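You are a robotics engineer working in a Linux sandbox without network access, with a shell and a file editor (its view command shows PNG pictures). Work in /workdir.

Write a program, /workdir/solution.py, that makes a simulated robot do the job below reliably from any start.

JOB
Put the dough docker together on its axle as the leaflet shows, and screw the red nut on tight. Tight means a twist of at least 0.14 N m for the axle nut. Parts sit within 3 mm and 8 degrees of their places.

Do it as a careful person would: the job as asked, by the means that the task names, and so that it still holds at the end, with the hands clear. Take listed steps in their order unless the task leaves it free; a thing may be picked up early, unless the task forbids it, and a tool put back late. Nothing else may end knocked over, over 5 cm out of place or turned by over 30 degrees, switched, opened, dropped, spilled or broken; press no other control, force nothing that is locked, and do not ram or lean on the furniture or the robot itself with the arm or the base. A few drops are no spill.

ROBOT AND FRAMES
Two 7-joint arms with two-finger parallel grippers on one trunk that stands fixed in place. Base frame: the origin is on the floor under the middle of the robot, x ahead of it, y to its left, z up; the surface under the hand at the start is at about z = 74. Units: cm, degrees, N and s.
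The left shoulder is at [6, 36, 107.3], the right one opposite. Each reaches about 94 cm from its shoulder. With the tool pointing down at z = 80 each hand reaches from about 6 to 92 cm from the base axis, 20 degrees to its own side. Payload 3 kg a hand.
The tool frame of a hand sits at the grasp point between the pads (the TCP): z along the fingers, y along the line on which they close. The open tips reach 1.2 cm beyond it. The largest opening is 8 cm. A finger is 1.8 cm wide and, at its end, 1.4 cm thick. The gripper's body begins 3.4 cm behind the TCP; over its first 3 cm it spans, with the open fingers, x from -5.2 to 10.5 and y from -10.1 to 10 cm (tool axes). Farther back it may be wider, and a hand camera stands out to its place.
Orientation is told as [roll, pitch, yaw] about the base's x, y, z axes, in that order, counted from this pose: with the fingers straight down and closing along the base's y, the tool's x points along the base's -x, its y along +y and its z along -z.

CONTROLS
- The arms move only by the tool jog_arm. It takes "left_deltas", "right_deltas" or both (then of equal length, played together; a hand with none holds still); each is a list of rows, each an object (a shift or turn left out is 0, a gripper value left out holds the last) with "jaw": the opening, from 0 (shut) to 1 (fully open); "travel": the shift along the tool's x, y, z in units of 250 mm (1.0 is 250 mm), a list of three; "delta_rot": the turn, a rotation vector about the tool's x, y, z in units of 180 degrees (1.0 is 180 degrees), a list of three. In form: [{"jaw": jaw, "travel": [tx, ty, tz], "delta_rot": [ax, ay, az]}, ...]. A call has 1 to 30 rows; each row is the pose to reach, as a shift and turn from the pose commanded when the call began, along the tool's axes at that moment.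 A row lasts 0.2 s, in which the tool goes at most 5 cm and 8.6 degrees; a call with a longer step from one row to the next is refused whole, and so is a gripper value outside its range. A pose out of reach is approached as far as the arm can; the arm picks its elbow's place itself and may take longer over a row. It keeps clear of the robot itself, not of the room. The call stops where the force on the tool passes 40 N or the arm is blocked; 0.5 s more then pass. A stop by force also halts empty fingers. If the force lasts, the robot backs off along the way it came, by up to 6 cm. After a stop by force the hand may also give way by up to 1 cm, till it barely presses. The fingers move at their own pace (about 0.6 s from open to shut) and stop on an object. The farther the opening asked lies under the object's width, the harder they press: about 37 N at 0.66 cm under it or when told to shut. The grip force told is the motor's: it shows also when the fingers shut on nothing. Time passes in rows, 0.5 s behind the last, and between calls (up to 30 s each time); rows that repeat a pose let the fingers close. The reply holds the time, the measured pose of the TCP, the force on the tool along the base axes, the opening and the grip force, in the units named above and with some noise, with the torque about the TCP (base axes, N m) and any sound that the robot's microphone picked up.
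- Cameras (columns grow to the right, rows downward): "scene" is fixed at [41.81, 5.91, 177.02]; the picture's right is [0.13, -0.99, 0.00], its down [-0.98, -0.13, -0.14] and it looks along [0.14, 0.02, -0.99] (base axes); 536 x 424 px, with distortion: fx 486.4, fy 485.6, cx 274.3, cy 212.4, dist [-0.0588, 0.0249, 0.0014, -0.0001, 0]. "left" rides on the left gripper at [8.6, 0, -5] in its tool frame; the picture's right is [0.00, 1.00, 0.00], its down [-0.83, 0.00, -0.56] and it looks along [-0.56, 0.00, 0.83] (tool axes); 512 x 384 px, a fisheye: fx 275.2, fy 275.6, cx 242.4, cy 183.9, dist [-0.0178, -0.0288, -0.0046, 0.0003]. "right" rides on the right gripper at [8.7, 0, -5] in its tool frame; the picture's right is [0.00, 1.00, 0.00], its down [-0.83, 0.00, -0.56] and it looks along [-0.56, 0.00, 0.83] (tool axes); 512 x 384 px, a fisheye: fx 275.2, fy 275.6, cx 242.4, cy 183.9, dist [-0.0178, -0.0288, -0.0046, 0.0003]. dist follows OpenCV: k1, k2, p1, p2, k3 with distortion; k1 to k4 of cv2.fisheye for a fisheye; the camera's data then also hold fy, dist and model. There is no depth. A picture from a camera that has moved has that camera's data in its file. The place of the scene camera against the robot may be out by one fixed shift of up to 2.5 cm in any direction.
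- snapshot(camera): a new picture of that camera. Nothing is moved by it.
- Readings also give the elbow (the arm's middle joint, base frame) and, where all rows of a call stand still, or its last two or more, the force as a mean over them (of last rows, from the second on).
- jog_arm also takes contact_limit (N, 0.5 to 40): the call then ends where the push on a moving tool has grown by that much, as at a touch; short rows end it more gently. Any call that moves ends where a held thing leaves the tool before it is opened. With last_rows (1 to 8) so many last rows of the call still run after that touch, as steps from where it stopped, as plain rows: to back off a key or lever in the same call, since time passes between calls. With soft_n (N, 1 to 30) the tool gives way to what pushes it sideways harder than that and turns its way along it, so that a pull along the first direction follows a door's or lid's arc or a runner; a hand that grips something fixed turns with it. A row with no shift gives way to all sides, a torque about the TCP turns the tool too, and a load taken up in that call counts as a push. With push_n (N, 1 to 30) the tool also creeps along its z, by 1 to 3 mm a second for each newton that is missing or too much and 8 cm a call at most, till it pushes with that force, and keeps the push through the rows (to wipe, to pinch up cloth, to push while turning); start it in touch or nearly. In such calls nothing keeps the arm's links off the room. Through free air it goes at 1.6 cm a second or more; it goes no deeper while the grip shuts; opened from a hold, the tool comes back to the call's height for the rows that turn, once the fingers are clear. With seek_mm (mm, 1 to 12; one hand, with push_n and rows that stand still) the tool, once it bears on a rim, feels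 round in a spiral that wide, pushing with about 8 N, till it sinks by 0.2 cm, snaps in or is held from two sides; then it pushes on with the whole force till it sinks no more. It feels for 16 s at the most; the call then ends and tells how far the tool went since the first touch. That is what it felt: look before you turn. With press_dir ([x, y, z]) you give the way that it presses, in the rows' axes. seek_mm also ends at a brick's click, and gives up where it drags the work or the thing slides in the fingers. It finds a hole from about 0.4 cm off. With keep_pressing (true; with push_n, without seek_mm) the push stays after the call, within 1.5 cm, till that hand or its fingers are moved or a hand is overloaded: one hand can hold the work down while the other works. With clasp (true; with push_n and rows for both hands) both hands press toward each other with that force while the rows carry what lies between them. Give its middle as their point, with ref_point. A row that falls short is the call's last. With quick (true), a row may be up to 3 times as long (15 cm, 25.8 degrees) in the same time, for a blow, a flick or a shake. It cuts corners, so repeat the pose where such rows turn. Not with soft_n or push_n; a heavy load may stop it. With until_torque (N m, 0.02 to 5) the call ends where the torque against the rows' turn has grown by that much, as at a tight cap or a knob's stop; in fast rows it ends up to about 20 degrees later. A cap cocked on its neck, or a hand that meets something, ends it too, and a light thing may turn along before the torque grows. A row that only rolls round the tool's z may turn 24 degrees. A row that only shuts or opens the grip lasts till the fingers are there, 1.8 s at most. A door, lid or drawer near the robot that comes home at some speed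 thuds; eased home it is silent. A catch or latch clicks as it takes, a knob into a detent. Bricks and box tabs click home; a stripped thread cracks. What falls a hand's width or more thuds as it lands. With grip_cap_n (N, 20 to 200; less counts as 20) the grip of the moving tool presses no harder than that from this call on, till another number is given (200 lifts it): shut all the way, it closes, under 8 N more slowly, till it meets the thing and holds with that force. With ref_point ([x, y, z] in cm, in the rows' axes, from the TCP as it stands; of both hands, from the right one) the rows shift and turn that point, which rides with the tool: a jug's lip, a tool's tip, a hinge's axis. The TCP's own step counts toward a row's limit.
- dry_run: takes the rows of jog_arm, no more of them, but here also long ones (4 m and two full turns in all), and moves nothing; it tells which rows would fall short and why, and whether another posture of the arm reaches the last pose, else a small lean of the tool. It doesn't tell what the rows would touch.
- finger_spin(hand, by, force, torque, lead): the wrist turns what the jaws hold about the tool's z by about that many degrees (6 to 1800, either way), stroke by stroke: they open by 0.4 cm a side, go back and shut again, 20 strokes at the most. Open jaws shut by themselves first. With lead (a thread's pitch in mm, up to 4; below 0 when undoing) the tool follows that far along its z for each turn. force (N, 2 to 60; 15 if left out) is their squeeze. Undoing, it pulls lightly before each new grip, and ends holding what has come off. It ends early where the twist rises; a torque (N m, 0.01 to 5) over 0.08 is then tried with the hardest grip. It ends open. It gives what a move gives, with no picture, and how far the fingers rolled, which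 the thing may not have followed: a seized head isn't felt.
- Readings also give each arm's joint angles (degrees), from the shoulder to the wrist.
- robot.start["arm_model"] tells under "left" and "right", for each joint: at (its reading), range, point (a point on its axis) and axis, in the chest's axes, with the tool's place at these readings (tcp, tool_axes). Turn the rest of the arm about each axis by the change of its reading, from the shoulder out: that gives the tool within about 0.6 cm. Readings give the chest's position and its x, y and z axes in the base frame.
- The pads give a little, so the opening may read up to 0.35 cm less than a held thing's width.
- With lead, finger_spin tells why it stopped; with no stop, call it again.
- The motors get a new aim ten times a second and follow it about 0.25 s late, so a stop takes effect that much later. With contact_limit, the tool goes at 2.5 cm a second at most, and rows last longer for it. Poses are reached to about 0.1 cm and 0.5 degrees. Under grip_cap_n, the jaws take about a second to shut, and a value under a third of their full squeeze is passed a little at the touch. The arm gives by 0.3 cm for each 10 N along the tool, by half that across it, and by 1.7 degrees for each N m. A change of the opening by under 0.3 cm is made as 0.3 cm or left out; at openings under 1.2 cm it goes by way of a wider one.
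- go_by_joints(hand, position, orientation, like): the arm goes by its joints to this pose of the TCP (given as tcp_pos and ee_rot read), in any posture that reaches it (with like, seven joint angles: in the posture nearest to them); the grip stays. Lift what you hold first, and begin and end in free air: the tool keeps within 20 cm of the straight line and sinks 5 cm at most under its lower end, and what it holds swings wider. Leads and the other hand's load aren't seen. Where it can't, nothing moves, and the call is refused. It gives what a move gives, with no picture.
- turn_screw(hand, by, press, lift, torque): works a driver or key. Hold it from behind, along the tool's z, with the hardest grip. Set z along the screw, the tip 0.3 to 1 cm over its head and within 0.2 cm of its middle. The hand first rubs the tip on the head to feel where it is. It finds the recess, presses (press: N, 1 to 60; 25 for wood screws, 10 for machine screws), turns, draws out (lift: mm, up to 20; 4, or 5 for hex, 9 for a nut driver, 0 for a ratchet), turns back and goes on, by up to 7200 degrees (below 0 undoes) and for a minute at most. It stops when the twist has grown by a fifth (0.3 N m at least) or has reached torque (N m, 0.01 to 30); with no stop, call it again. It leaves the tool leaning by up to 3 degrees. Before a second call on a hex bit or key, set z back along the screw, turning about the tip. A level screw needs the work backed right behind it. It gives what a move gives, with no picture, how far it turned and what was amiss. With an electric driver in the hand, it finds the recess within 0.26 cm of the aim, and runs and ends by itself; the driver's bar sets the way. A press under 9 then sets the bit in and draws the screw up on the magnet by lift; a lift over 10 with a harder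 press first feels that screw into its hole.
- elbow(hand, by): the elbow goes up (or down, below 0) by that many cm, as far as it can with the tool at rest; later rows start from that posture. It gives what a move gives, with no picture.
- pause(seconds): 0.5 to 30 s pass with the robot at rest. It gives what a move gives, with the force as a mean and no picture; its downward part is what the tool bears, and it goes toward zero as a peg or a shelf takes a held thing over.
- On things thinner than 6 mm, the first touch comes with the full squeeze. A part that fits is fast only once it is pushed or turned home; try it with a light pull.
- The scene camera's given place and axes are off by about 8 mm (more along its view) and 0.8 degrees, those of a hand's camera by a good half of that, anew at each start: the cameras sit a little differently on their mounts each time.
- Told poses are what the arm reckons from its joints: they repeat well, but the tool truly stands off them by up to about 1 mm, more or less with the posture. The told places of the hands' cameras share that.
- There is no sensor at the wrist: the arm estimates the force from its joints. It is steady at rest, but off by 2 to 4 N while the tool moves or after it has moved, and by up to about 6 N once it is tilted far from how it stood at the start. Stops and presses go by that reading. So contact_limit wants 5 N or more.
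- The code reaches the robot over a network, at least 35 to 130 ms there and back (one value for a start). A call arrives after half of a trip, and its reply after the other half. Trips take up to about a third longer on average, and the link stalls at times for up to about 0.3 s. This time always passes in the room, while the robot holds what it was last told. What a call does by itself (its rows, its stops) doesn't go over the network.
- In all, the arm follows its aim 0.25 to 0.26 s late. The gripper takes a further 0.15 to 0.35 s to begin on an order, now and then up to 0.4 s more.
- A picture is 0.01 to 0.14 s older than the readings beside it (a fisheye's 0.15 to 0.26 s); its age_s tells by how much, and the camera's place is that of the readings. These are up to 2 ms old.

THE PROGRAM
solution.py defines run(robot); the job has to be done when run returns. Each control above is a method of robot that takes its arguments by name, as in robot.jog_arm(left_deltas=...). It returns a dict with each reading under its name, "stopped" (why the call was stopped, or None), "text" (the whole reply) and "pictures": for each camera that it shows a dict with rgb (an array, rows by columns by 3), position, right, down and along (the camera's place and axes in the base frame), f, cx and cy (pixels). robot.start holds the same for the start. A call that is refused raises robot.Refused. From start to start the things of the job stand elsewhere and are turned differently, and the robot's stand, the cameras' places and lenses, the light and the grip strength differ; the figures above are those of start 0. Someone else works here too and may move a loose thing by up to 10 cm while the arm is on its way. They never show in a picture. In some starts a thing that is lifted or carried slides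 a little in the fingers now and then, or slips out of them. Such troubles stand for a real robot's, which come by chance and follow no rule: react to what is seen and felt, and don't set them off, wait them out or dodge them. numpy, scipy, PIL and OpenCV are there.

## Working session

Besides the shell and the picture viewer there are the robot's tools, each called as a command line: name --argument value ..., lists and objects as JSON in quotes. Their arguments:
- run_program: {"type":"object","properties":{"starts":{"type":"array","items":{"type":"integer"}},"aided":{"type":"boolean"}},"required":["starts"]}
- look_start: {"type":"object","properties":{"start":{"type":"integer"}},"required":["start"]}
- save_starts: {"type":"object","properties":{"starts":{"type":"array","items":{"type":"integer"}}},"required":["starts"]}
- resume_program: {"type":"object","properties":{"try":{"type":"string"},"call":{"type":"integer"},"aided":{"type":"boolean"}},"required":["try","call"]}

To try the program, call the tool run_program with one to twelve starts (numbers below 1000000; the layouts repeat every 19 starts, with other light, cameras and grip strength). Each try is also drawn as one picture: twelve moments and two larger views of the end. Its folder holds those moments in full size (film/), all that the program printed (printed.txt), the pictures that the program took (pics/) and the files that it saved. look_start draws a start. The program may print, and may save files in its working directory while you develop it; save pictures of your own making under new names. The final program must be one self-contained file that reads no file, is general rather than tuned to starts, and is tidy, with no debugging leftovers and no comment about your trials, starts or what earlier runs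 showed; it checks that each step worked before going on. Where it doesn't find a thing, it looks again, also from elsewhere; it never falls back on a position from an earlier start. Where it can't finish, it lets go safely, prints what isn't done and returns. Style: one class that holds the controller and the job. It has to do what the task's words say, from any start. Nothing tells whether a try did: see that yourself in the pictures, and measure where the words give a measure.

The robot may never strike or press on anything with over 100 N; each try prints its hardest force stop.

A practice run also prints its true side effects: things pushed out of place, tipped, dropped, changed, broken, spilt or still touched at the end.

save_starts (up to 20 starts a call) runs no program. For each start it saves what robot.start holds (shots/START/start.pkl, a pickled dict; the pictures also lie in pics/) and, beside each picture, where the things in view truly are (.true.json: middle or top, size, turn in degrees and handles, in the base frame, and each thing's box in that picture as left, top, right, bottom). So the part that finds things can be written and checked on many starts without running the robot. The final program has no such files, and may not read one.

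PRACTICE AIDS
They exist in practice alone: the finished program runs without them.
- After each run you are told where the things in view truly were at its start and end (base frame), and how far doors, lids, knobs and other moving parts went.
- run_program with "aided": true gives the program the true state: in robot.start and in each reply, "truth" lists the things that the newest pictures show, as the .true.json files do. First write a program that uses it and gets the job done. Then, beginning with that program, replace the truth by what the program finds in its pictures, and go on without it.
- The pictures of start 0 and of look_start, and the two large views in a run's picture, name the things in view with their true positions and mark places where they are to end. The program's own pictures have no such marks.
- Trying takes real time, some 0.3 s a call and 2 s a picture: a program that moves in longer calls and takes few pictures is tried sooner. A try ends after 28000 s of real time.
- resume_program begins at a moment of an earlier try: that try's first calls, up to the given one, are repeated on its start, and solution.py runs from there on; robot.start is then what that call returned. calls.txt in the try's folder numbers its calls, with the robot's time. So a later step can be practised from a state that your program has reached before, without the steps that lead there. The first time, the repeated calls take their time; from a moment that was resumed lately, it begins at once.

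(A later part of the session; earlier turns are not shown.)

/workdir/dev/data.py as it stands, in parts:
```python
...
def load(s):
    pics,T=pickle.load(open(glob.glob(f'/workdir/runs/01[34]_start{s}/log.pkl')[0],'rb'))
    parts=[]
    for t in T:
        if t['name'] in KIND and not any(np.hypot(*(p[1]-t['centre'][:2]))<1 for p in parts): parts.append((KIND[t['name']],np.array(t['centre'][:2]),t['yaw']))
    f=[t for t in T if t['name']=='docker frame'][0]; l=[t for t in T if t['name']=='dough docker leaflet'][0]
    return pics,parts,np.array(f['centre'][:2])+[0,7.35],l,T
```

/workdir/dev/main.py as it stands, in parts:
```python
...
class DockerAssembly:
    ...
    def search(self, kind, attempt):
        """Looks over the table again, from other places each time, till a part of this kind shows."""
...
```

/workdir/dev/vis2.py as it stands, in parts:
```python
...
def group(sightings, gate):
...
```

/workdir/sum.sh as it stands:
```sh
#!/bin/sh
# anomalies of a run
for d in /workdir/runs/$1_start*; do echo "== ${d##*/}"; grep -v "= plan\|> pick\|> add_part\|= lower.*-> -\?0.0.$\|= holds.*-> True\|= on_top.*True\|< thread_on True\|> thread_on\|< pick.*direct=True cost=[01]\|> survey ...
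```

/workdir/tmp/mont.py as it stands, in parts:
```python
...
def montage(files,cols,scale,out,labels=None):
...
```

```bash
cd /workdir; ./sum.sh 019
```

```text
== 019_start100
 107 147.4 HELD end disc centre-tcp [ 0.34 -0.05 -1. ] tilt 0 w 3.29
 132 181.5 HELD pin wheel centre-tcp [-0.04 0.08 -0.8 ] tilt 1 w 4.73
 139 193.0 ! jog_arm left the arm was blocked pos [44.08 30.08 104.73] w 6.23 {'the left forearm leant on something, up to 31 N': '', 'stopped in row 12 (left hand)': 'th
 156 215.1 HELD wheel spacer centre-tcp [ 0.14 -0.15 -0.9 ] tilt 0 w 1.75
 180 249.0 HELD pin wheel centre-tcp [ 0.06 -0.02 -0.7 ] tilt 1 w 4.71
 187 260.0 ! jog_arm left the arm was blocked pos [40.87 32.76 104.92] w 6.21 {'the left forearm leant on something, up to 49 N': '', 'stopped in row 12 (left hand)': 'th
 188 260.8 ! jog_arm left pos [40.90 32.81 105.00] w 6.21 {'the left forearm leant on something, up to 12 N': ''}
 205 280.7 HELD wheel spacer centre-tcp [ 0.14 -0.05 -0.8 ] tilt 0 w 1.75
 225 314.4 < pick <wheel [85.19 21.96 74. ] left [ 85.06 21.99 75.49 -13.26 -10. ] direct=False cost=3.6>
 229 323.3 ! jog_arm left touch pos [75.16 25.03 75.53] w 4.71 {'stopped in row 10 (left hand)': "the force on the tool changed by as much as was asked; the commanded pos
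 247 342.6 HELD pin wheel centre-tcp [ 0.06 0.08 -0.7 ] tilt 0 w 4.71
 269 376.0 HELD wheel spacer centre-tcp [ 0.04 -0.15 -0.8 ] tilt 1 w 1.69
 291 409.4 > search wheel 1
 311 445.5 > search wheel 2
 331 480.0 > search wheel 3
 351 514.5 > search wheel 4
 371 548.2 > search wheel 5
 391 581.5 > search wheel 6
 411 615.0 > search wheel 7
 431 649.5 > search wheel 8
 451 685.2 > search wheel 9
 471 721.7 > search wheel 10
 491 755.5 > search wheel 11
 511 788.3 > search wheel 12
 531 822.0 > search wheel 13
 556 870.5 cpu 46.66
== 019_start102
 116 160.1 HELD end disc centre-tcp [ 0.22 -0. -1. ] tilt 0 w 3.27
 141 196.8 HELD pin wheel centre-tcp [-0.03 0.11 -0.8 ] tilt 1 w 4.70
 165 228.3 HELD wheel spacer centre-tcp [-0.08 -0.1 -0.9 ] tilt 0 w 1.76
 182 255.6 = holds left wheel -> False 0.00
 199 274.3 HELD pin wheel centre-tcp [ 0.07 0.01 -0.7 ] tilt 1 w 4.72
 224 305.5 HELD wheel spacer centre-tcp [ 0.02 -0.1 -0.8 ] tilt 0 w 1.73
 248 338.8 HELD pin wheel centre-tcp [ 0.07 0.01 -0.7 ] tilt 0 w 4.70
 270 370.6 HELD wheel spacer centre-tcp [ 0.07 0.01 -0.8 ] tilt 0 w 1.78
 284 388.9 < pick <wheel [76.4 0.24 74. ] left [76.4 0.24 75.35 27.54 0. ] direct=True cost=3.8>
 288 393.4 HELD pin wheel centre-tcp [ 0.07 -0.09 -0.8 ] tilt 1 w 4.70
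 289 396.2 ! jog_arm left touch pos [63.34 5.94 89.42] w 4.70 {'stopped in row 8 (left hand)': "the force on the tool changed by as much as was asked; the commanded pose 
 289 396.2 = lower left 86.60 15 -> 2.82
 290 404.7 ! jog_arm left it sank and bears again, or is held from two sides pos [62.98 5.99 85.99] w 4.70 {'the left tool went since the first touch': [-0.29, 0.05, 0.03
 309 425.5 HELD wheel spacer centre-tcp [ 0.37 0.11 -0.8 ] tilt 0 w 1.73
 322 442.7 > search wheel 1
 390 534.5 > search wheel 2
 450 614.8 > search wheel 3
 481 657.5 > search wheel 4
 548 752.1 > search wheel 5
 612 842.3 > search wheel 6
 643 883.3 > search wheel 7
 712 981.2 > search wheel 8
 772 1064.6 > search wheel 9
 803 1108.1 > search wheel 10
 871 1199.5 > search wheel 11
 931 1285.9 > search wheel 12
 963 1330.5 > search wheel 13
1035 1434.1 cpu 75.97
== 019_start103
 108 151.9 HELD end disc centre-tcp [ 0.1 0.06 -0.9 ] tilt 0 w 3.27
 128 178.9 HELD pin wheel centre-tcp [-0. -0.04 -0.8 ] tilt 1 w 4.71
 152 214.3 HELD wheel spacer centre-tcp [ 0. -0.13 -0.9 ] tilt 0 w 1.73
 177 248.6 HELD pin wheel centre-tcp [-0.2 -0.04 -0.8 ] tilt 1 w 4.71
 184 259.6 ! jog_arm left the arm was blocked pos [40.41 32.78 104.86] w 6.21 {'the left forearm leant on something, up to 37 N': '', 'stopped in row 10 (left hand)': 'th
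 185 260.5 ! jog_arm left pos [40.40 32.79 104.98] w 6.21 {'the left forearm leant on something, up to 9 N': ''}
 201 279.7 HELD wheel spacer centre-tcp [ 0. -0.03 -0.9 ] tilt 0 w 1.81
 219 303.6 HELD pin wheel centre-tcp [ 0. -0.03 -0.7 ] tilt 1 w 4.73
 243 343.5 HELD wheel spacer centre-tcp [ 0.1 -0.04 -0.8 ] tilt 0 w 1.81
 261 367.9 HELD pin wheel centre-tcp [ 0.1 0.06 -0.8 ] tilt 0 w 4.71
 268 379.6 ! jog_arm left the arm was blocked pos [40.26 32.27 104.64] w 6.21 {'the left forearm leant on something, up to 49 N': '', 'stopped in row 10 (left hand)': 'th
 286 403.1 HELD wheel spacer centre-tcp [ 0.2 -0.03 -0.8 ] tilt 1 w 1.79
 308 438.3 HELD pin wheel centre-tcp [ 0. -0.03 -0.8 ] tilt 1 w 4.73
 330 467.1 HELD end disc centre-tcp [ 0.1 -0.03 -0.9 ] tilt 0 w 3.29
 355 500.5 HELD axle nut centre-tcp [ 0.1 0.06 -0.8 ] tilt 1 w 2.70
 356 502.8 ! jog_arm left touch pos [63.30 1.00 90.55] w 2.70 {'stopped in row 5 (left hand)': "the force on the tool changed by as much as was asked; the commanded pose 
 356 502.8 = lower left 90.06 6 -> 0.49
 359 656.7 ! finger_spin left the twist at the wrist rose to the torque asked for pos [63.28 0.88 90.04] w 4.18 {'fingers rolled': 679.0, 'strokes': 6}
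 369 672.9 ! jog_arm left the arm was blocked pos [39.58 33.58 104.48] w 4.18 {'the left forearm leant on something, up to 76 N': '', 'stopped in row 10 (left hand)': 'th
 373 676.5 cpu 23.36
== 019_start104
 108 141.0 HELD end disc centre-tcp [ 0.05 -0. -0.9 ] tilt 0 w 3.23
 122 158.9 = holds left wheel -> False 0.00
 140 178.9 HELD pin wheel centre-tcp [ 0.15 0.1 -0.7 ] tilt 1 w 4.73
 158 200.2 HELD wheel spacer centre-tcp [ 0.05 0.1 -0.8 ] tilt 0 w 1.76
 178 225.7 HELD pin wheel centre-tcp [ 0.15 0.2 -0.8 ] tilt 1 w 4.71
 197 248.2 HELD wheel spacer centre-tcp [ 0.05 0.1 -0.9 ] tilt 0 w 1.69
 217 273.4 HELD pin wheel centre-tcp [-0.05 0.1 -0.7 ] tilt 1 w 4.73
 242 315.2 HELD wheel spacer centre-tcp [-0.16 -0. -0.9 ] tilt 1 w 1.74
 260 342.5 < pick <wheel [ 68.97 -16.71 74. ] right [ 68.97 -16.78 75.42 -83.59 5. ] direct=False cost=3.6>
 283 373.7 HELD pin wheel centre-tcp [-0.06 -0. -0.7 ] tilt 1 w 4.73
 301 401.3 < pick <spacer [61.07 -9.25 74. ] right [ 61.25 -9.56 75.59 120. -20. ] direct=False cost=4.3>
 337 452.8 HELD wheel spacer centre-tcp [ 0.05 0.1 -0.8 ] tilt 0 w 1.78
 342 459.2 > search wheel 0
 375 502.3 HELD pin wheel centre-tcp [ 0.15 0.1 -0.8 ] tilt 1 w 4.71
 398 534.2 HELD end disc centre-tcp [ 0.14 -0.1 -0.8 ] tilt 0 w 3.21
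 418 567.0 < pick <nut [70.77 14.66 74. ] left [ 70.84 14.65 75.78 -190. -5. ] direct=False cost=3.7>
 442 599.4 HELD axle nut centre-tcp [ 0.05 0.1 -0.8 ] tilt 0 w 2.68
 443 601.4 ! jog_arm left touch pos [63.36 10.95 90.82] w 2.68 {'stopped in row 5 (left hand)': "the force on the tool changed by as much as was asked; the commanded pose
 443 601.4 = lower left 90.06 6 -> 0.76
 447 776.1 ! finger_spin left the twist at the wrist rose to the torque asked for pos [63.29 10.87 90.72] w 4.16 {'fingers rolled': 192.0, 'strokes': 3}
 459 793.4 cpu 36.31
== 019_start105
 120 175.8 < pick <disc [80.62 -2.44 74. ] right [ 80.46 -2.5 75.49 200. 10. ] direct=False cost=3.9>
 144 212.6 HELD end disc centre-tcp [ 0.03 0.04 -1. ] tilt 0 w 3.28
 167 243.5 HELD pin wheel centre-tcp [-0.11 -0.06 -0.7 ] tilt 0 w 4.73
 187 268.8 HELD wheel spacer centre-tcp [ 0.09 0.04 -1. ] tilt 0 w 1.80
 188 271.7 ! jog_arm left touch pos [68.48 6.04 89.38] w 1.80 {'stopped in row 7 (left hand)': "the force on the tool changed by as much as was asked; the commanded pose 
 188 271.7 = lower left 86.60 15 -> 2.78
 189 280.9 ! jog_arm left it sank and bears again, or is held from two sides pos [68.06 5.92 86.04] w 1.80 {'the left tool went since the first touch': [-0.41, -0.1, 0.02
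 202 296.1 ! jog_arm left touch pos [49.59 -0.74 76.45] w 6.29 {'stopped in row 8 (left hand)': "the force on the tool changed by as much as was asked; the commanded pose
 202 296.1 = lower left 75.35 -> 1.10
 221 318.9 HELD pin wheel centre-tcp [-0.01 0.04 -0.7 ] tilt 1 w 4.73
 244 350.8 HELD wheel spacer centre-tcp [ 0.13 0.04 -0.9 ] tilt 1 w 1.68
 267 384.4 HELD pin wheel centre-tcp [-0.11 -0.06 -1. ] tilt 6 w 4.70
 268 387.8 ! jog_arm left touch pos [68.54 5.95 88.32] w 4.70 {'stopped in row 9 (left hand)': "the force on the tool changed by as much as was asked; the commanded pose 
 268 387.8 = lower left 86.60 15 -> 1.72
 269 396.1 ! jog_arm left it sank and bears again, or is held from two sides pos [68.19 5.98 87.25] w 4.70 {'the left tool went since the first touch': [-0.37, -0.04, -0.
 270 396.9 = lower left 86.60 15 -> 0.38
 295 431.2 HELD wheel spacer centre-tcp [-0.17 0.04 -0.8 ] tilt 0 w 1.80
 321 468.2 HELD pin wheel centre-tcp [-0.11 0.04 -0.7 ] tilt 1 w 4.73
 346 502.3 HELD wheel spacer centre-tcp [ 0.03 0.04 -0.9 ] tilt 1 w 1.68
 362 525.4 > search wheel 1
 401 581.8 > search wheel 2
 429 621.9 > search wheel 3
 459 665.4 > search wheel 4
 495 716.0 > search wheel 5
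 527 763.0 < pick <wheel [90.12 34.98 74. ] left [ 89.82 35.08 75.59 -17.59 -20. ] direct=False cost=4.0>
 553 795.8 HELD pin wheel centre-tcp [-0.01 0.04 -0.7 ] tilt 0 w 4.73
 575 827.0 HELD end disc centre-tcp [-0.07 0.04 -1. ] tilt 0 w 3.22
 593 851.3 HELD axle nut centre-tcp [-0.07 0.04 -0.8 ] tilt 1 w 2.70
 594 853.5 ! jog_arm right touch pos [68.22 6.08 90.66] w 2.70 {'stopped in row 5 (right hand)': "the force on the tool changed by as much as was asked; the commanded pos
 594 853.5 = lower right 90.06 6 -> 0.60
 598 1024.5 ! finger_spin right the twist at the wrist rose to the torque asked for pos [68.24 5.89 90.49] w 4.21 {'fingers rolled': 41.0, 'strokes': 2}
 608 1035.5 cpu 40.41
== 019_start106
 106 144.3 < pick <disc [ 78.55 -25.7 74. ] right [ 78.64 -25.44 75.54 70. 15. ] direct=False cost=3.9>
 130 174.5 HELD end disc centre-tcp [ 0.07 0.03 -0.9 ] tilt 0 w 3.28
 150 200.1 HELD pin wheel centre-tcp [-0.03 0.03 -0.7 ] tilt 1 w 4.70
 173 233.1 HELD wheel spacer centre-tcp [ 0.05 0.02 -0.8 ] tilt 0 w 1.68
 191 256.4 ! jog_arm left the held thing left the tool pos [76.18 34.44 95.32] w 2.71 {'heard': 'thud', 'stopped in row 3 (left hand)': 'the held thing left the tool; the
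 191 256.4 = holds left wheel -> False 2.71
 207 276.9 HELD pin wheel centre-tcp [-0.05 0.02 -0.7 ] tilt 0 w 4.70
 231 309.5 HELD wheel spacer centre-tcp [-0.03 0.03 -0.9 ] tilt 0 w 1.78
 254 339.7 HELD pin wheel centre-tcp [-0.05 0.02 -0.7 ] tilt 1 w 4.72
 272 360.8 HELD wheel spacer centre-tcp [-0.05 0.02 -0.9 ] tilt 0 w 1.69
 284 374.4 > search wheel 1
 355 475.1 > search wheel 2
 422 569.9 > search wheel 3
 487 666.3 > search wheel 4
 558 763.2 > search wheel 5
 626 855.6 > search wheel 6
 693 953.4 > search wheel 7
 763 1047.8 > search wheel 8
 829 1136.0 > search wheel 9
 894 1225.8 > search wheel 10
 963 1320.9 > search wheel 11
1028 1406.4 > search wheel 12
1095 1500.3 > search wheel 13
1170 1607.4 cpu 97.16
== 019_start107
 110 144.7 HELD end disc centre-tcp [ 0.05 -0.06 -0.9 ] tilt 0 w 3.28
 130 168.5 HELD pin wheel centre-tcp [-0.15 0.04 -0.7 ] tilt 1 w 4.75
 149 192.4 HELD wheel spacer centre-tcp [ 0.05 0.14 -0.8 ] tilt 0 w 1.81
 169 216.6 HELD pin wheel centre-tcp [-0.15 0.04 -0.7 ] tilt 1 w 4.75
 192 250.5 HELD wheel spacer centre-tcp [ 0.09 -0.01 -0.8 ] tilt 0 w 1.78
 215 281.7 HELD pin wheel centre-tcp [ 0.05 0.04 -0.8 ] tilt 1 w 4.77
 238 315.1 HELD wheel spacer centre-tcp [-0.01 0.09 -0.8 ] tilt 0 w 1.76
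 260 344.3 HELD pin wheel centre-tcp [-0.25 -0.06 -0.7 ] tilt 1 w 4.72
 285 376.4 HELD wheel spacer centre-tcp [-0.11 -0.01 -0.9 ] tilt 0 w 1.76
 305 401.2 HELD pin wheel centre-tcp [-0.01 -0.01 -0.8 ] tilt 1 w 4.72
 321 424.2 < pick <disc [71.29 -0.44 74. ] right [ 71.29 -0.44 75.35 150. 0. ] direct=True cost=3.1>
 327 433.2 HELD end disc centre-tcp [ 0.29 -0.01 -1. ] tilt 0 w 3.21
 328 435.6 ! jog_arm right touch pos [63.34 11.00 90.69] w 3.21 {'stopped in row 6 (right hand)': "the force on the tool changed by as much as was asked; the commanded po
 328 435.6 = lower right 88.80 15 -> 1.89
 329 441.1 ! jog_arm right it sank and bears again, or is held from two sides pos [63.21 10.89 88.67] w 3.21 {'the right tool went since the first touch': [-0.13, -0.12, 
 350 472.2 < pick <nut [69.46 15.85 74. ] left [ 69.6 15.85 75.85 -180. -10. ] direct=False cost=3.9>
 374 506.5 HELD axle nut centre-tcp [ 0.05 0.04 -0.8 ] tilt 0 w 2.69
 375 508.6 ! jog_arm left touch pos [63.44 11.06 90.68] w 2.69 {'stopped in row 5 (left hand)': "the force on the tool changed by as much as was asked; the commanded pose
 375 508.6 = lower left 90.06 6 -> 0.62
 376 530.6 ! finger_spin left the grip shut on nothing pos [63.41 11.31 90.94] w 0.00 {'heard': 'thud', 'fingers rolled': 240.0, 'strokes': 2}
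 377 532.6 ! finger_spin left the jaws are shut, and hold nothing pos [63.41 11.32 90.94] w 0.00 {'fingers rolled': 0.0, 'strokes': 0}
 378 534.6 ! finger_spin left the jaws are shut, and hold nothing pos [63.41 11.32 90.94] w 0.00 {'fingers rolled': 0.0, 'strokes': 0}
 379 536.7 ! finger_spin left the jaws are shut, and hold nothing pos [63.41 11.32 90.94] w 0.00 {'fingers rolled': 0.0, 'strokes': 0}
 380 538.7 ! finger_spin left the jaws are shut, and hold nothing pos [63.41 11.31 90.94] w 0.00 {'fingers rolled': 0.0, 'strokes': 0}
 381 540.8 ! finger_spin left the jaws are shut, and hold nothing pos [63.41 11.32 90.94] w 0.00 {'fingers rolled': 0.0, 'strokes': 0}
 388 547.9 = on_top left nut -> False
 388 547.9 = holds left nut -> False 4.14
 388 547.9 > search nut 2
 401 559.9 > search nut 3
 414 573.8 > search nut 4
 427 589.1 > search nut 5
 440 603.3 > search nut 6
 453 616.9 > search nut 7
 466 630.9 > search nut 8
 479 644.6 > search nut 9
 492 660.6 > search nut 10
 505 674.4 > search nut 11
 518 688.1 > search nut 12
 531 701.7 > search nut 13
 548 721.1 cpu 35.13
== 019_start110
 108 146.9 HELD end disc centre-tcp [ 0.16 0.01 -1. ] tilt 0 w 3.28
 124 167.5 ! jog_arm left the held thing left the tool pos [58.29 32.43 95.48] w 2.88 {'heard': 'thud', 'stopped in row 3 (left hand)': 'the held thing left the tool; the
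 124 167.5 = holds left wheel -> False 2.88
 138 184.2 HELD pin wheel centre-tcp [-0.04 0.01 -0.8 ] tilt 0 w 4.70
 156 206.2 HELD wheel spacer centre-tcp [-0.04 0.01 -0.9 ] tilt 0 w 1.80
 178 233.8 HELD pin wheel centre-tcp [-0.04 0.01 -0.8 ] tilt 4 w 4.72
 202 265.7 HELD wheel spacer centre-tcp [ 0.24 -0.07 -0.8 ] tilt 0 w 1.76
 225 296.7 HELD pin wheel centre-tcp [-0.14 -0.09 -0.8 ] tilt 179 w 4.72
 246 324.9 HELD wheel spacer centre-tcp [ 0.04 -0.07 -0.9 ] tilt 0 w 1.80
 268 355.2 HELD pin wheel centre-tcp [-0.04 -0.09 -0.9 ] tilt 5 w 4.72
 269 358.6 = lower left 86.60 15 -> 0.40
 270 361.0 ! jog_arm left it sank and bears again, or is held from two sides pos [63.18 10.94 86.36] w 4.72 {'the left tool went since the first touch': [-0.02, 0.01, -0.
 287 385.7 < pick <spacer [71.48 5.91 74. ] left [ 71.48 5.91 75.35 -160. 0. ] direct=True cost=4.2>
 293 395.2 HELD wheel spacer centre-tcp [-0.14 0.01 -0.8 ] tilt 0 w 1.78
 307 414.9 > search wheel 1
 327 447.6 < pick <wheel [70.06 13.07 74. ] left [ 70.57 13.51 75.54 -138.61 -15. ] direct=False cost=7.1>
 354 482.2 HELD pin wheel centre-tcp [-0.04 0.11 -0.8 ] tilt 0 w 4.72
 369 503.9 > search disc 1
 408 555.9 HELD end disc centre-tcp [ 0.34 -0.07 -0.9 ] tilt 0 w 3.28
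 409 558.4 = lower right 88.80 15 -> 0.65
 410 560.7 ! jog_arm right it sank and bears again, or is held from two sides pos [63.17 10.94 88.66] w 3.28 {'the right tool went since the first touch': [-0.15, -0.08, 
 430 582.9 HELD axle nut centre-tcp [ 0.14 -0.07 -0.8 ] tilt 0 w 2.66
 431 585.1 ! jog_arm right touch pos [63.34 10.96 90.56] w 2.66 {'stopped in row 5 (right hand)': "the force on the tool changed by as much as was asked; the commanded po
 431 585.1 = lower right 90.06 6 -> 0.50
 434 748.0 ! finger_spin right the twist at the wrist rose to the torque asked for pos [63.20 11.08 89.91] w 4.18 {'fingers rolled': 679.0, 'strokes': 6}
 445 762.7 cpu 34.52
== 019_start112
 106 142.1 HELD end disc centre-tcp [-0.03 -0.08 -1. ] tilt 0 w 3.25
 130 174.5 HELD pin wheel centre-tcp [-0. 0.03 -0.8 ] tilt 1 w 4.73
 152 201.6 HELD wheel spacer centre-tcp [ 0.1 0.03 -0.8 ] tilt 0 w 1.82
 172 226.7 HELD pin wheel centre-tcp [ 0.1 -0.07 -0.7 ] tilt 0 w 4.73
 189 252.1 = holds right spacer -> False 0.00
 209 273.9 HELD wheel spacer centre-tcp [-0.05 -0.08 -1. ] tilt 0 w 1.82
 233 306.0 HELD pin wheel centre-tcp [-0.2 -0.07 -0.7 ] tilt 0 w 4.73
 262 344.6 < pick <spacer [54.68 1.97 74. ] right [54.68 1.97 75.35 0. 0. ] direct=True cost=3.0>
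 266 348.1 HELD wheel spacer centre-tcp [-0.03 -0.08 -0.9 ] tilt 0 w 1.77
 289 379.3 HELD pin wheel centre-tcp [-0.1 0.03 -0.8 ] tilt 1 w 4.73
 310 416.5 < pick <spacer [67.81 -2.71 74. ] right [ 68.62 -2.71 75.59 180. -20. ] direct=False cost=10.9>
 317 432.9 ! jog_arm right touch pos [71.30 -19.94 75.73] w 1.66 {'stopped in row 10 (right hand)': "the force on the tool changed by as much as was asked; the commanded 
 317 432.9 = lower right 75.59 -> 0.14
 338 456.4 HELD wheel spacer centre-tcp [-0.03 0.02 -0.9 ] tilt 1 w 1.77
 361 486.6 HELD pin wheel centre-tcp [-0.2 -0.17 -0.9 ] tilt 4 w 4.73
 362 489.4 ! jog_arm left touch pos [63.45 5.84 89.58] w 4.73 {'stopped in row 8 (left hand)': "the force on the tool changed by as much as was asked; the commanded pose 
 362 489.4 = lower left 87.60 15 -> 1.98
 363 493.6 ! jog_arm left it sank and bears again, or is held from two sides pos [63.50 6.04 87.63] w 4.73 {'the left tool went since the first touch': [0.06, 0.17, -1.95
 384 516.2 HELD end disc centre-tcp [-0.1 -0.07 -0.9 ] tilt 0 w 3.25
 402 537.9 HELD axle nut centre-tcp [-0.1 -0.07 -0.9 ] tilt 1 w 2.70
 403 540.1 ! jog_arm left touch pos [63.45 5.96 90.55] w 2.70 {'stopped in row 5 (left hand)': "the force on the tool changed by as much as was asked; the commanded pose 
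 403 540.1 = lower left 90.06 6 -> 0.49
 407 695.0 ! finger_spin left the twist at the wrist rose to the torque asked for pos [63.26 6.01 89.97] w 4.19 {'fingers rolled': 2.0, 'strokes': 2}
 419 712.8 cpu 32.37
== 019_start96
 116 159.5 > search disc 1
 147 203.1 HELD end disc centre-tcp [-0.05 0.03 -1. ] tilt 0 w 3.28
 149 207.4 ! jog_arm left pos [63.32 0.94 86.69] w 4.78 {'heard': 'thud'}
 167 230.5 HELD pin wheel centre-tcp [-0.05 0.03 -0.8 ] tilt 1 w 4.73
 174 241.4 ! jog_arm left the arm was blocked pos [39.10 34.55 104.95] w 6.21 {'the left forearm leant on something, up to 34 N': '', 'stopped in row 10 (left hand)': 'th
 175 242.2 ! jog_arm left pos [39.08 34.54 104.99] w 6.21 {'the left forearm leant on something, up to 10 N': ''}
 192 263.3 HELD wheel spacer centre-tcp [-0.18 -0.04 -0.9 ] tilt 0 w 1.80
 211 287.6 HELD pin wheel centre-tcp [-0.08 0.06 -0.7 ] tilt 1 w 4.76
 231 314.5 HELD wheel spacer centre-tcp [-0.08 0.06 -0.8 ] tilt 0 w 1.71
 254 346.1 HELD pin wheel centre-tcp [ 0.05 0.13 -0.7 ] tilt 1 w 4.76
 261 356.6 ! jog_arm left the arm was blocked pos [41.11 31.75 104.82] w 6.26 {'the left forearm leant on something, up to 39 N': '', 'stopped in row 10 (left hand)': 'th
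 262 357.4 ! jog_arm left pos [41.09 31.70 104.99] w 6.26 {'the left forearm leant on something, up to 15 N': ''}
 274 373.5 < pick <spacer [76.47 -9.18 74. ] right [ 76.47 -9.18 75.35 -20. 0. ] direct=True cost=2.6>
 278 377.2 HELD wheel spacer centre-tcp [-0.08 -0.04 -0.8 ] tilt 0 w 1.71
 300 409.3 HELD pin wheel centre-tcp [-0.25 -0.07 -0.7 ] tilt 1 w 4.73
 301 412.2 ! jog_arm left touch pos [63.51 0.89 89.49] w 4.73 {'stopped in row 8 (left hand)': "the force on the tool changed by as much as was asked; the commanded pose 
 301 412.2 = lower left 86.60 15 -> 2.89
 302 416.9 ! jog_arm left it sank and bears again, or is held from two sides pos [63.54 0.90 86.03] w 4.73 {'the left tool went since the first touch': [0.05, 0.04, -3.46
 310 428.8 ! jog_arm left the arm was blocked pos [39.36 33.83 104.82] w 6.23 {'the left forearm leant on something, up to 44 N': '', 'stopped in row 10 (left hand)': 'th
 311 429.6 ! jog_arm left pos [39.33 33.77 105.02] w 6.23 {'the left forearm leant on something, up to 11 N': ''}
 318 445.0 ! jog_arm right pos [68.36 -2.74 104.91] w 3.22 {'right hand out of reach, approached as far as the arm can': 'row 6 (row 6: the arm is stretched; short by 1.3
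 320 448.5 ! jog_arm right pos [68.31 -2.80 104.83] w 3.22 {'right hand out of reach, approached as far as the arm can': 'row 1 (row 1: the arm is stretched; short by 1.2
 322 452.1 ! jog_arm right pos [68.30 -2.80 104.85] w 3.22 {'right hand out of reach, approached as far as the arm can': 'row 1 (row 1: the arm is stretched; short by 1.3
 324 455.3 ! jog_arm right pos [68.43 -2.67 104.78] w 3.22 {'right hand out of reach, approached as far as the arm can': 'row 1 (row 1: the arm is stretched; short by 1.2
 326 458.4 ! jog_arm right pos [68.43 -2.68 104.80] w 3.22 {'right hand out of reach, approached as far as the arm can': 'row 1 (row 1: the arm is stretched; short by 1.1
 328 461.6 ! jog_arm right pos [68.43 -2.68 104.80] w 3.22 {'right hand out of reach, approached as far as the arm can': 'row 1 (row 1: the arm is stretched; short by 1.1
 330 464.7 ! jog_arm right pos [68.43 -2.68 104.80] w 3.22 {'right hand out of reach, approached as far as the arm can': 'row 1 (row 1: the arm is stretched; short by 1.1
 332 468.0 ! jog_arm right pos [68.43 -2.68 104.80] w 3.22 {'right hand out of reach, approached as far as the arm can': 'row 1 (row 1: the arm is stretched; short by 1.1
 334 471.3 ! jog_arm right pos [68.43 -2.68 104.80] w 3.22 {'right hand out of reach, approached as far as the arm can': 'row 1 (row 1: the arm is stretched; short by 1.1
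 336 474.5 ! jog_arm right pos [68.43 -2.68 104.80] w 3.22 {'right hand out of reach, approached as far as the arm can': 'row 1 (row 1: the arm is stretched; short by 1.1
 338 477.6 ! jog_arm right pos [68.43 -2.68 104.80] w 3.22 {'right hand out of reach, approached as far as the arm can': 'row 1 (row 1: the arm is stretched; short by 1.1
 340 481.1 ! jog_arm right pos [68.43 -2.68 104.80] w 3.22 {'right hand out of reach, approached as far as the arm can': 'row 1 (row 1: the arm is stretched; short by 1.1
 342 484.6 ! jog_arm right pos [68.43 -2.68 104.80] w 3.22 {'right hand out of reach, approached as far as the arm can': 'row 1 (row 1: the arm is stretched; short by 1.1
 344 487.9 ! jog_arm right pos [68.43 -2.68 104.80] w 3.22 {'right hand out of reach, approached as far as the arm can': 'row 1 (row 1: the arm is stretched; short by 1.1
 351 503.4 cpu 48.95
== 019_start98
 108 150.9 HELD end disc centre-tcp [ 0.3 0.04 -1. ] tilt 0 w 3.27
 109 153.3 ! jog_arm left touch pos [63.40 0.97 90.75] w 3.27 {'stopped in row 6 (left hand)': "the force on the tool changed by as much as was asked; the commanded pose 
 109 153.3 = lower left 86.60 15 -> 4.15
 110 163.7 ! jog_arm left it sank and bears again, or is held from two sides pos [63.10 1.02 86.01] w 3.27 {'the left tool went since the first touch': [-0.36, 0.09, -4.7
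 131 187.0 HELD pin wheel centre-tcp [-0. 0.04 -0.7 ] tilt 1 w 4.71
 150 211.0 HELD wheel spacer centre-tcp [-0. -0.06 -0.9 ] tilt 0 w 1.75
 157 222.4 ! jog_arm left the arm was blocked pos [42.52 29.53 104.68] w 3.27 {'the left forearm leant on something, up to 32 N': '', 'stopped in row 10 (left hand)': 'th
 175 245.2 HELD pin wheel centre-tcp [-0.09 0.07 -0.7 ] tilt 0 w 4.71
 190 265.2 = holds right spacer -> False 0.00
 210 290.2 HELD wheel spacer centre-tcp [-0.09 0.07 -0.9 ] tilt 1 w 1.71
 226 314.7 ! jog_arm left the force on the tool passed its limit at 40 N (the readings are from after the stop) pos [54.53 21.07 75.29] w 6.27 {'stopped in row 8 (left ha
 233 322.0 HELD pin wheel centre-tcp [ 0.1 0.04 -0.7 ] tilt 0 w 4.71
 234 325.0 ! jog_arm left touch pos [63.47 0.96 89.33] w 4.71 {'stopped in row 8 (left hand)': "the force on the tool changed by as much as was asked; the commanded pose 
 234 325.0 = lower left 86.60 15 -> 2.73
 235 333.1 ! jog_arm left it sank and bears again, or is held from two sides pos [63.06 1.01 86.03] w 4.71 {'the left tool went since the first touch': [-0.42, 0.03, 0.02
 243 343.2 ! jog_arm left the arm was blocked (forearm on something outside) pos [37.94 35.89 104.89] w 6.23 {'the left forearm leant on something, up to 24 N': '', 'stop
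 255 359.3 < pick <spacer [ 68.85 -17.75 74. ] right [ 68.85 -17.75 75.35 100. 0. ] direct=True cost=3.5>
 261 366.8 HELD wheel spacer centre-tcp [-0.29 0.07 -0.8 ] tilt 0 w 1.75
 285 400.4 HELD pin wheel centre-tcp [-0. 0.04 -0.8 ] tilt 1 w 4.71
 290 407.1 > search spacer 0
 318 441.9 HELD wheel spacer centre-tcp [ 0.11 -0.03 -0.9 ] tilt 1 w 1.79
 329 460.3 ! jog_arm left pos [76.29 1.25 104.97] w 6.19 {'left hand out of reach, approached as far as the arm can': 'row 12 (row 12: the arm is stretched; short by 0.8 
 341 474.8 HELD pin wheel centre-tcp [-0. 0.04 -0.7 ] tilt 1 w 4.71
 364 506.7 HELD end disc centre-tcp [-0.09 0.07 -0.9 ] tilt 0 w 3.19
 387 537.2 HELD axle nut centre-tcp [-0. 0.04 -0.9 ] tilt 1 w 2.66
 388 539.2 ! jog_arm left touch pos [63.36 0.93 90.81] w 2.66 {'stopped in row 5 (left hand)': "the force on the tool changed by as much as was asked; the commanded pose 
 388 539.2 = lower left 90.06 6 -> 0.75
 392 714.7 ! finger_spin left the twist at the wrist rose to the torque asked for pos [63.25 1.03 90.62] w 4.14 {'fingers rolled': 206.0, 'strokes': 3}
 402 731.4 ! jog_arm left the arm was blocked pos [40.64 32.04 104.56] w 4.14 {'the left forearm leant on something, up to 34 N': '', 'stopped in row 10 (left hand)': 'th
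 403 732.2 ! jog_arm left pos [40.65 32.08 105.06] w 4.14 {'the left forearm leant on something, up to 12 N': ''}
 405 734.3 cpu 23.04
== 019_start99
 106 145.0 HELD end disc centre-tcp [-0.01 -0.02 -1. ] tilt 0 w 3.26
 126 168.9 HELD pin wheel centre-tcp [ 0.09 -0.02 -0.5 ] tilt 1 w 4.74
 133 180.0 ! jog_arm left the arm was blocked pos [43.65 27.90 104.49] w 6.24 {'the left forearm leant on something, up to 69 N': '', 'stopped in row 10 (left hand)': 'th
 151 207.6 HELD wheel spacer centre-tcp [ 0.04 0.05 -0.9 ] tilt 0 w 1.70
 173 239.2 HELD pin wheel centre-tcp [-0.11 0.08 -0.7 ] tilt 1 w 4.74
 180 249.5 ! jog_arm left the arm was blocked pos [42.61 29.17 104.67] w 6.24 {'the left forearm leant on something, up to 44 N': '', 'stopped in row 10 (left hand)': 'th
 181 250.2 ! jog_arm left pos [42.61 29.15 104.99] w 6.24 {'the left forearm leant on something, up to 19 N': ''}
 199 272.9 HELD wheel spacer centre-tcp [ 0.04 0.05 -0.9 ] tilt 0 w 1.73
 220 300.1 HELD pin wheel centre-tcp [ 0.04 0.05 -0.7 ] tilt 1 w 4.70
 238 322.7 HELD wheel spacer centre-tcp [-0.06 -0.05 -0.8 ] tilt 0 w 1.76
 257 347.4 HELD pin wheel centre-tcp [ 0.04 -0.05 -0.8 ] tilt 1 w 4.74
 279 378.6 < pick <spacer [80.2 5.73 74. ] left [ 80.13 5.76 75.42 -20. -5. ] direct=False cost=3.3>
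 301 405.3 HELD wheel spacer centre-tcp [-0.11 -0.02 -0.9 ] tilt 0 w 1.76
 325 438.1 HELD pin wheel centre-tcp [ 0.04 -0.05 -0.7 ] tilt 0 w 4.74
 339 457.0 > search disc 1
 353 472.1 > search disc 2
 366 487.5 > search disc 3
 379 502.8 > search disc 4
 392 518.0 > search disc 5
 405 532.0 > search disc 6
 418 548.1 > search disc 7
 431 563.6 > search disc 8
 444 578.9 > search disc 9
 457 592.8 > search disc 10
 470 608.4 > search disc 11
 483 622.5 > search disc 12
 496 636.3 > search disc 13
 511 655.5 cpu 33.71
```

```bash
cd /workdir; python - <<'EOF'
import pickle,glob,re,numpy as np
np.set_printoptions(precision=2,suppress=True,linewidth=200)
free=[]
for d in sorted(glob.glob('runs/019_*')):
    R=pickle.load(open(d+'/readings.pkl','rb'))
    fr=[t['centre'][:2] for n,_,_,_,r in R for t in r.get('truth',[]) if t['name']=='docker frame']
    A=np.mean(fr,0)+[0,7.35]
    ax=re.search(r"axle \{'left': array\(\[(.*?)\]\), 'right': array\(\[(.*?)\]\)",open(d+'/log.txt').read())
    print(d[-8:],A,[np.array(eval(g))-A for g in ax.groups()],end=' ')
    E=[r['left_elbow'] for n,name,h,kw,r in R if 'left_elbow' in r and any('leant' in k for k in r) and r['stopped']]
    print('blocked',E[:2])
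    if A[1]<2: free+=[r['left_elbow'] for n,name,h,kw,r in R if 'left_elbow' in r and not any('leant' in k for k in r)]
free=np.array(free)
for x in range(-12,32,6):
    m=(free[:,0]>=x)&(free[:,0]<x+6)
    if m.any(): print(x,free[m][free[m,1].argmax()])
R=pickle.load(open('runs/019_start98/readings.pkl','rb'))
for n,name,h,kw,r in R[222:227]: print(n,name,r.get('left_tcp_pos'),r.get('left_ee_rot'),r.get('left_force'),r.get('left_elbow'),[t['centre'] for t in r.get('truth',[]) if t['name']=='pin wheel' and abs(t['centre'][0]-54)<4])
print(R[225][4]['text'][:600])
EOF
```

```text
start100 [73.3   0.97] [array([-0.06,  0.05]), array([-0.14,  0.08])] blocked [[-0.4, 40.62, 139.01], [-4.7, 41.09, 137.71]]
start102 [63.3   6.04] [array([-0.07, -0.05]), array([-0.12, -0.04])] blocked []
start103 [63.3   0.98] [array([0.  , 0.06]), array([-0.1 ,  0.05])] blocked [[-4.99, 41.0, 137.61], [-5.31, 40.0, 137.68]]
start104 [63.3  11.04] [array([ 0.05, -0.04]), array([-0.04,  0.06])] blocked []
start105 [68.3   6.01] [array([0.11, 0.05]), array([-0.13,  0.05])] blocked []
start106 [68.3   6.04] [array([ 0.05, -0.06]), array([ 0.03, -0.07])] blocked []
start107 [63.3  11.01] [array([0.05, 0.05]), array([ 0.01, -0.  ])] blocked []
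start110 [63.3  10.96] [array([-0.06,  0.03]), array([-0.04,  0.01])] blocked []
start112 [63.3   5.99] [array([ 0.1 , -0.02]), array([0.03, 0.09])] blocked []
_start96 [63.3   1.01] [array([ 0.05, -0.14]), array([-0.02,  0.03])] blocked [[-7.02, 40.99, 136.79], [-4.08, 41.1, 138.01]]
_start98 [63.3   1.05] [array([ 0.1 , -0.09]), array([-0.01, -0.02])] blocked [[-1.92, 40.3, 138.7], [-8.68, 39.6, 136.19]]
_start99 [63.3   1.04] [array([ 0.11, -0.02]), array([-0.14,  0.01])] blocked [[0.0, 40.6, 139.1], [-1.49, 41.29, 138.61]]
-12 [ -8.3   40.61 136.33]
-6 [ -0.09  40.7  139.01]
0 [  0.21  37.32 139.39]
6 [  7.8   35.79 139.91]
12 [ 14.58  35.   138.8 ]
18 [ 23.6   34.9  134.81]
24 [ 29.08  34.2  130.31]
30 [ 31.99  34.4  127.  ]
223 pause [54.58, 21.04, 83.25] [-0.3, 0.1, -31.6] [-0.6, 1.3, 1.8] [22.88, 30.7, 134.8] [[54.5, 21.1, 74.6]]
224 snapshot None None None None [[54.5, 21.1, 74.6]]
225 jog_arm [54.54, 21.07, 81.26] [-0.3, 0.1, -31.6] [-0.1, -1.3, 0.2] [24.18, 30.29, 133.79] [[54.5, 21.1, 74.6]]
226 jog_arm [54.53, 21.07, 75.29] [-0.2, 0.1, -31.6] [-0.9, 2.8, 1.8] [28.0, 29.21, 130.4] [[54.5, 21.1, 74.6]]
227 jog_arm [54.52, 21.07, 75.28] [-0.3, 0.1, -31.6] [-1.0, 2.9, 1.9] [28.0, 29.21, 130.4] [[54.5, 21.1, 74.6]]
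time: 314.7
left_tcp_pos: [54.53, 21.07, 75.29]
left_ee_rot: [-0.2, 0.1, -31.6]
left_force: [-0.9, 2.8, 1.8]
left_wrist_torque: [-0.4, -0.14, 0.11]
left_grip_width: 6.27
left_grip_force: 0.1
left_joint angles: [17.2, 30.3, 0.0, 133.0, 0.7, 16.8, -15.1]
left_elbow: [28.0, 29.21, 130.4]
right_tcp_pos: [38.01, -36.01, 104.99]
right_ee_rot: [0.1, 0.0, 0.1]
right_force: [1.2, 0.8, -0.3]
right_wrist_torque: [-0.03, 0.17, 0.04]
right_grip_width: 3.23
right_grip_force: 0.1
right_joint angles: [0.2, -41.1, -0.2, 159.2, -0.1, 61.8, 0.0]
right_elbow: [-8.51, -36.09, 136.5]
left joints allow a turn about 
```

```bash
cd /workdir; cat > dev/miss.py <<'EOF'
import pickle,glob,re,sys,numpy as np
np.set_printoptions(precision=1,suppress=True,linewidth=220)
allm={}
for d in sorted(glob.glob(f'/workdir/runs/{sys.argv[1]}_*')):
    R=pickle.load(open(d+'/readings.pkl','rb'))
    L=open(d+'/log.txt').read()
    out=[]
    for m in re.finditer(r"(\d+) +[\d.]+ +HELD (.*?) centre",L):
        n=int(m.group(1)); r=R[n-1][4]; h=R[n-1][2]; tcp=np.array(R[n-2][4][h+'_tcp_pos'])
        t=min([t for t in r['truth'] if t['name']==m.group(2)],key=lambda t:np.linalg.norm(t['centre']-tcp))
        fr=[t['centre'][:2] for _,_,_,_,r in R[max(0,n-40):n+1] for t in r.get('truth',[]) if t['name']=='docker frame']
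        A=np.round((np.mean(fr,0)+[0,7.35]-[3.3,1])/5)*5+[3.3,1]
        e=(np.array(t['centre'][:2])-A)*10; k=m.group(2).split()[-1]
        out.append(f"{k[0]}{h[0].upper()}{e[0]:+.0f}{e[1]:+.0f}"); allm.setdefault(k,[]).append(e)
    print(d[-3:],' '.join(out))
for k,v in allm.items(): print(k,np.mean(v,0),np.std(v,0),np.abs(v).max(0))
EOF
python dev/miss.py 019
```

```text
100 dR+2+0 wL-1+1 sR+0-1 wL+0+0 sR+0+0 wL+0+1 sR-1-1
102 dR+1+0 wL-1+1 sR-2-1 wL+0+0 sR-1-1 wL+0+0 sL+0+0 wL+0-1 sL+3+1
103 dL+1+1 wL+0+0 sR-1-1 wL-2+0 sR-1+0 wR-1+0 sL+1+0 wL+1+1 sR+1+0 wR-1+0 dR+0+0 nL+1+1
104 dL+1+0 wL+2+1 sL+1+1 wL+2+2 sL+1+1 wL+0+1 sR-2+1 wR-1+1 sL+1+1 wL+2+1 dR+1+0 nL+1+1
105 dR-1+1 wL+0+0 sL+2+1 wL+1+1 sR+0+1 wL+0+0 sR-3+1 wL+0+1 sR-1+1 wL+1+1 dR-2+1 nR-2+1
106 dR+1+0 wR+0+0 sL+1+0 wL+0+0 sR+0+0 wL+0+0 sL+0+0
107 dL+1+0 wL-1+1 sL+1+2 wL-1+1 sR+1+0 wL+1+1 sR+0+1 wL-2+0 sR-1+0 wR+0+0 dR+3+0 nL+1+1
110 dL+1+0 wL-1+0 sL-1+0 wL-1+0 sR+2-1 wL-2-1 sR+0-1 wL-1-1 sL-2+0 wL-1+1 dR+3-1 nR+1-1
112 dR+0+0 wL+1+0 sL+2+0 wL+2-1 sR+0+0 wL-1-1 sR+0+0 wL+0+0 sR+0+1 wL-1-2 dL+0-1 nL+0-1
t96 dL+0-1 wL+0-1 sR-2+0 wR-1+1 sR-1+1 wL+1+0 sR-1+0 wL-2-2
t98 dL+4+0 wL+1+0 sL+1-1 wR-1+1 sR-1+1 wL+2+0 sR-3+1 wL+1+0 sR+1+0 wL+1+0 dR-1+1 nL+1+0
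t99 dL+1+0 wL+2+0 sR-1+1 wL+0+1 sR-1+1 wR-1+1 sR-2+0 wR-1+0 sL+0+0 wR-1+0
disc [0.8 0.1] [1.4 0.6] [4. 1.]
wheel [-0.1  0.2] [1.1 0.8] [2. 2.]
spacer [-0.2  0.2] [1.3 0.8] [3. 2.]
nut [0.4 0.3] [1.  0.9] [2. 1.]
```

```bash
cd /workdir; cat > dev/show.py <<'EOF'
import pickle,sys,cv2,numpy as np
sys.path.insert(0,'/workdir/tmp')
from mont import montage
def pics(run): return pickle.load(open(f'/workdir/runs/{run}/pics.pkl','rb'))
if __name__=='__main__':
    ims=[];labs=[]
    for a in sys.argv[1:]:
        run,n=a.split(':'); P=pics(run); p=min(P,key=lambda p:abs(p[0]-int(n)))
        ims.append(np.ascontiguousarray(p[2]['rgb'][...,::-1])); labs.append(f'{run[-3:]}:{p[0]}')
    montage(ims,min(3,len(ims)),1.0,'/workdir/tmp/a.png',labs)
EOF
cat tmp/mont.py; python - <<'EOF'
import pickle
R=pickle.load(open('/workdir/runs/019_start107/readings.pkl','rb'))
print([t for t in R[400][4].get('truth',[]) if t['name']=='axle nut'])
print(R[375][4]['text'][-700:])
EOF
grep -n "plan" runs/019_start99/log.txt | tail -22 | head -6 | cut -c1-150; sed -n '/add_part wheel/h;$!d' /dev/null; grep -B12 "search wheel 1$" runs/019_start102/log.txt | cut -c1-150;  grep -B8 -A3 "search wheel 1$" runs/019_start100/log.txt | cut -c1-150; grep -B8 -A3 "search wheel 1$" runs/019_start105/log.txt | cut -c1-150
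```

```text
import cv2,numpy as np,sys
def montage(files,cols,scale,out,labels=None):
    ims=[]
    for i,f in enumerate(files):
        im=cv2.imread(f) if isinstance(f,str) else f
        im=cv2.resize(im,None,fx=scale,fy=scale,interpolation=cv2.INTER_CUBIC if scale>1 else cv2.INTER_AREA)
        if labels: cv2.putText(im,str(labels[i]),(4,16),0,0.55,(0,255,255),1)
        ims.append(im)
    h=max(i.shape[0] for i in ims);w=max(i.shape[1] for i in ims)
    rows=(len(ims)+cols-1)//cols
    M=np.zeros((rows*h,cols*w,3),np.uint8)
    for i,im in enumerate(ims):
        M[(i//cols)*h:(i//cols)*h+im.shape[0],(i%cols)*w:(i%cols)*w+im.shape[1]]=im
    cv2.imwrite(out,M)
[{'name': 'axle nut', 'centre': [63.8, 23.0, 75.0], 'size': [2.7, 2.7, 1.7], 'yaw': 102.0, 'tilt': 35, 'foot_top_z': [73.2, 76.9]}]
orce: [-1.39, 0.2, 0.0]
left_wrist_torque: [-0.16, 0.05, 0.09]
left_grip_width: 0.0
left_grip_force: 19.2
left_joint angles: [12.4, 24.8, 11.6, 110.1, -6.6, 45.7, -32.5]
left_elbow: [25.79, 30.0, 132.6]
right_tcp_pos: [37.98, -35.96, 105.07]
right_ee_rot: [0.0, 0.1, 0.0]
right_force: [-1.0, 0.5, 1.5]
right_mean force: [-1.01, 0.55, 1.59]
right_wrist_torque: [-0.1, -0.2, 0.15]
right_grip_width: 4.72
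right_grip_force: 0.1
right_joint angles: [0.1, -41.1, 0.0, 159.2, 0.0, 62.0, 0.2]
right_elbow: [-8.61, -36.0, 136.49]
chest position: [-0.01, 0.01, 107.3]
chest axes: [[1.0, 0.0, 0.0], [0.0, 1.0, 0.0], [0.0, 0.0, 1.0]]
heard: thud
fingers rolled: 240.0
strokes: 2
stopped: the grip shut on nothing
216: 418   548.1     = plan disc -> None
217: 418   548.1   = plan disc -> None
220: 424   555.5     = plan disc -> <disc [58.28 22.15 74.  ] left [ 58.28  22.15  75.35 -20.     0.  ] direct=True cost=0.8>
221: 431   563.6     = plan disc -> None
222: 431   563.6   = plan disc -> None
225: 437   571.0     = plan disc -> <disc [58.29 22.12 74.  ] left [ 58.29  22.12  75.35 -20.     0.  ] direct=True cost=0.8>
 307   424.5   > thread_on left spacer
 309   425.5     HELD wheel spacer centre-tcp [ 0.37  0.11 -0.8 ] tilt 0 w 1.73
 310   428.9     = lower left 86.60 15 -> 0.00
 312   431.1   < thread_on True
 314   432.1   = on_top left spacer -> True
 314   432.1 > add_part wheel
 314   432.1   = plan wheel -> <wheel [91.29 24.48 74.  ] left [ 90.64  25.21  75.64 -48.1  -30.  ] direct=False cost=8.8>
 314   432.1   > pick wheel
 314   432.1     = plan wheel -> <wheel [91.29 24.48 74.  ] left [ 90.64  25.21  75.64 -48.1  -30.  ] direct=False cost=8.8>
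 318   438.5     ! go_by_joints left  pos [71.35 17.24 93.46] w 6.24 {}
 322   442.7     = plan wheel -> None
 322   442.7   = plan wheel -> None
 322   442.7   > search wheel 1
 274   382.4 > add_part wheel
 274   382.4   = plan wheel -> <wheel [85.51 -9.38 74.  ] right [ 85.2   -9.39  75.59 181.92  20.  ] direct=False cost=5.0>
 274   382.4   > pick wheel
 274   382.4     = plan wheel -> <wheel [85.51 -9.38 74.  ] right [ 85.2   -9.39  75.59 181.92  20.  ] direct=False cost=5.0>
 279   395.7     ! go_by_joints right  pos [68.30 -8.89 95.38] w 6.29 {}
 283   399.6     = plan wheel -> <wheel [85.86 -0.92 74.  ] right [ 85.4   -1.18  75.64 209.61  30.  ] direct=False cost=9.3>
 291   409.4     = plan wheel -> None
 291   409.4   = plan wheel -> None
 291   409.4   > search wheel 1
 295   422.4     ! go_by_joints right  pos [66.69 -5.37 99.98] w 6.29 {}
 301   433.9     ! go_by_joints right  pos [64.63 -1.59 100.01] w 6.29 {}
 304   436.0   > pick wheel
 351   509.3   = on_top right spacer -> True
 351   509.3 > add_part wheel
 351   509.3   = plan wheel -> <wheel [89.99 35.07 74.  ] left [ 89.69  35.16  75.59 -16.96 -20.  ] direct=False cost=4.5>
 351   509.3   > pick wheel
 351   509.3     = plan wheel -> <wheel [89.99 35.07 74.  ] left [ 89.69  35.16  75.59 -16.96 -20.  ] direct=False cost=4.5>
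 354   515.5     ! go_by_joints right  pos [38.03 -35.98 104.96] w 3.28 {}
 362   525.4     = plan wheel -> None
 362   525.4   = plan wheel -> None
 362   525.4   > search wheel 1
 370   541.5     ! go_by_joints left  pos [64.22 6.05 100.02] w 6.21 {}
 381   557.7     ! go_by_joints left  pos [60.05 5.97 97.99] w 6.21 {}
 394   571.0   > pick wheel
```

```bash
cd /workdir; grep -B3 "search disc 1$" runs/019_start99/log.txt | cut -c1-100; python dev/show.py 019_start99:339 019_start102:322 019_start100:283 019_start105:362 019_start107:401 019_start106:284
```

```text
 333   450.9     ! go_by_joints right  pos [38.04 -36.02 105.01] w 6.24 {}
 339   457.0     = plan disc -> None
 339   457.0   = plan disc -> None
 339   457.0   > search disc 1
```

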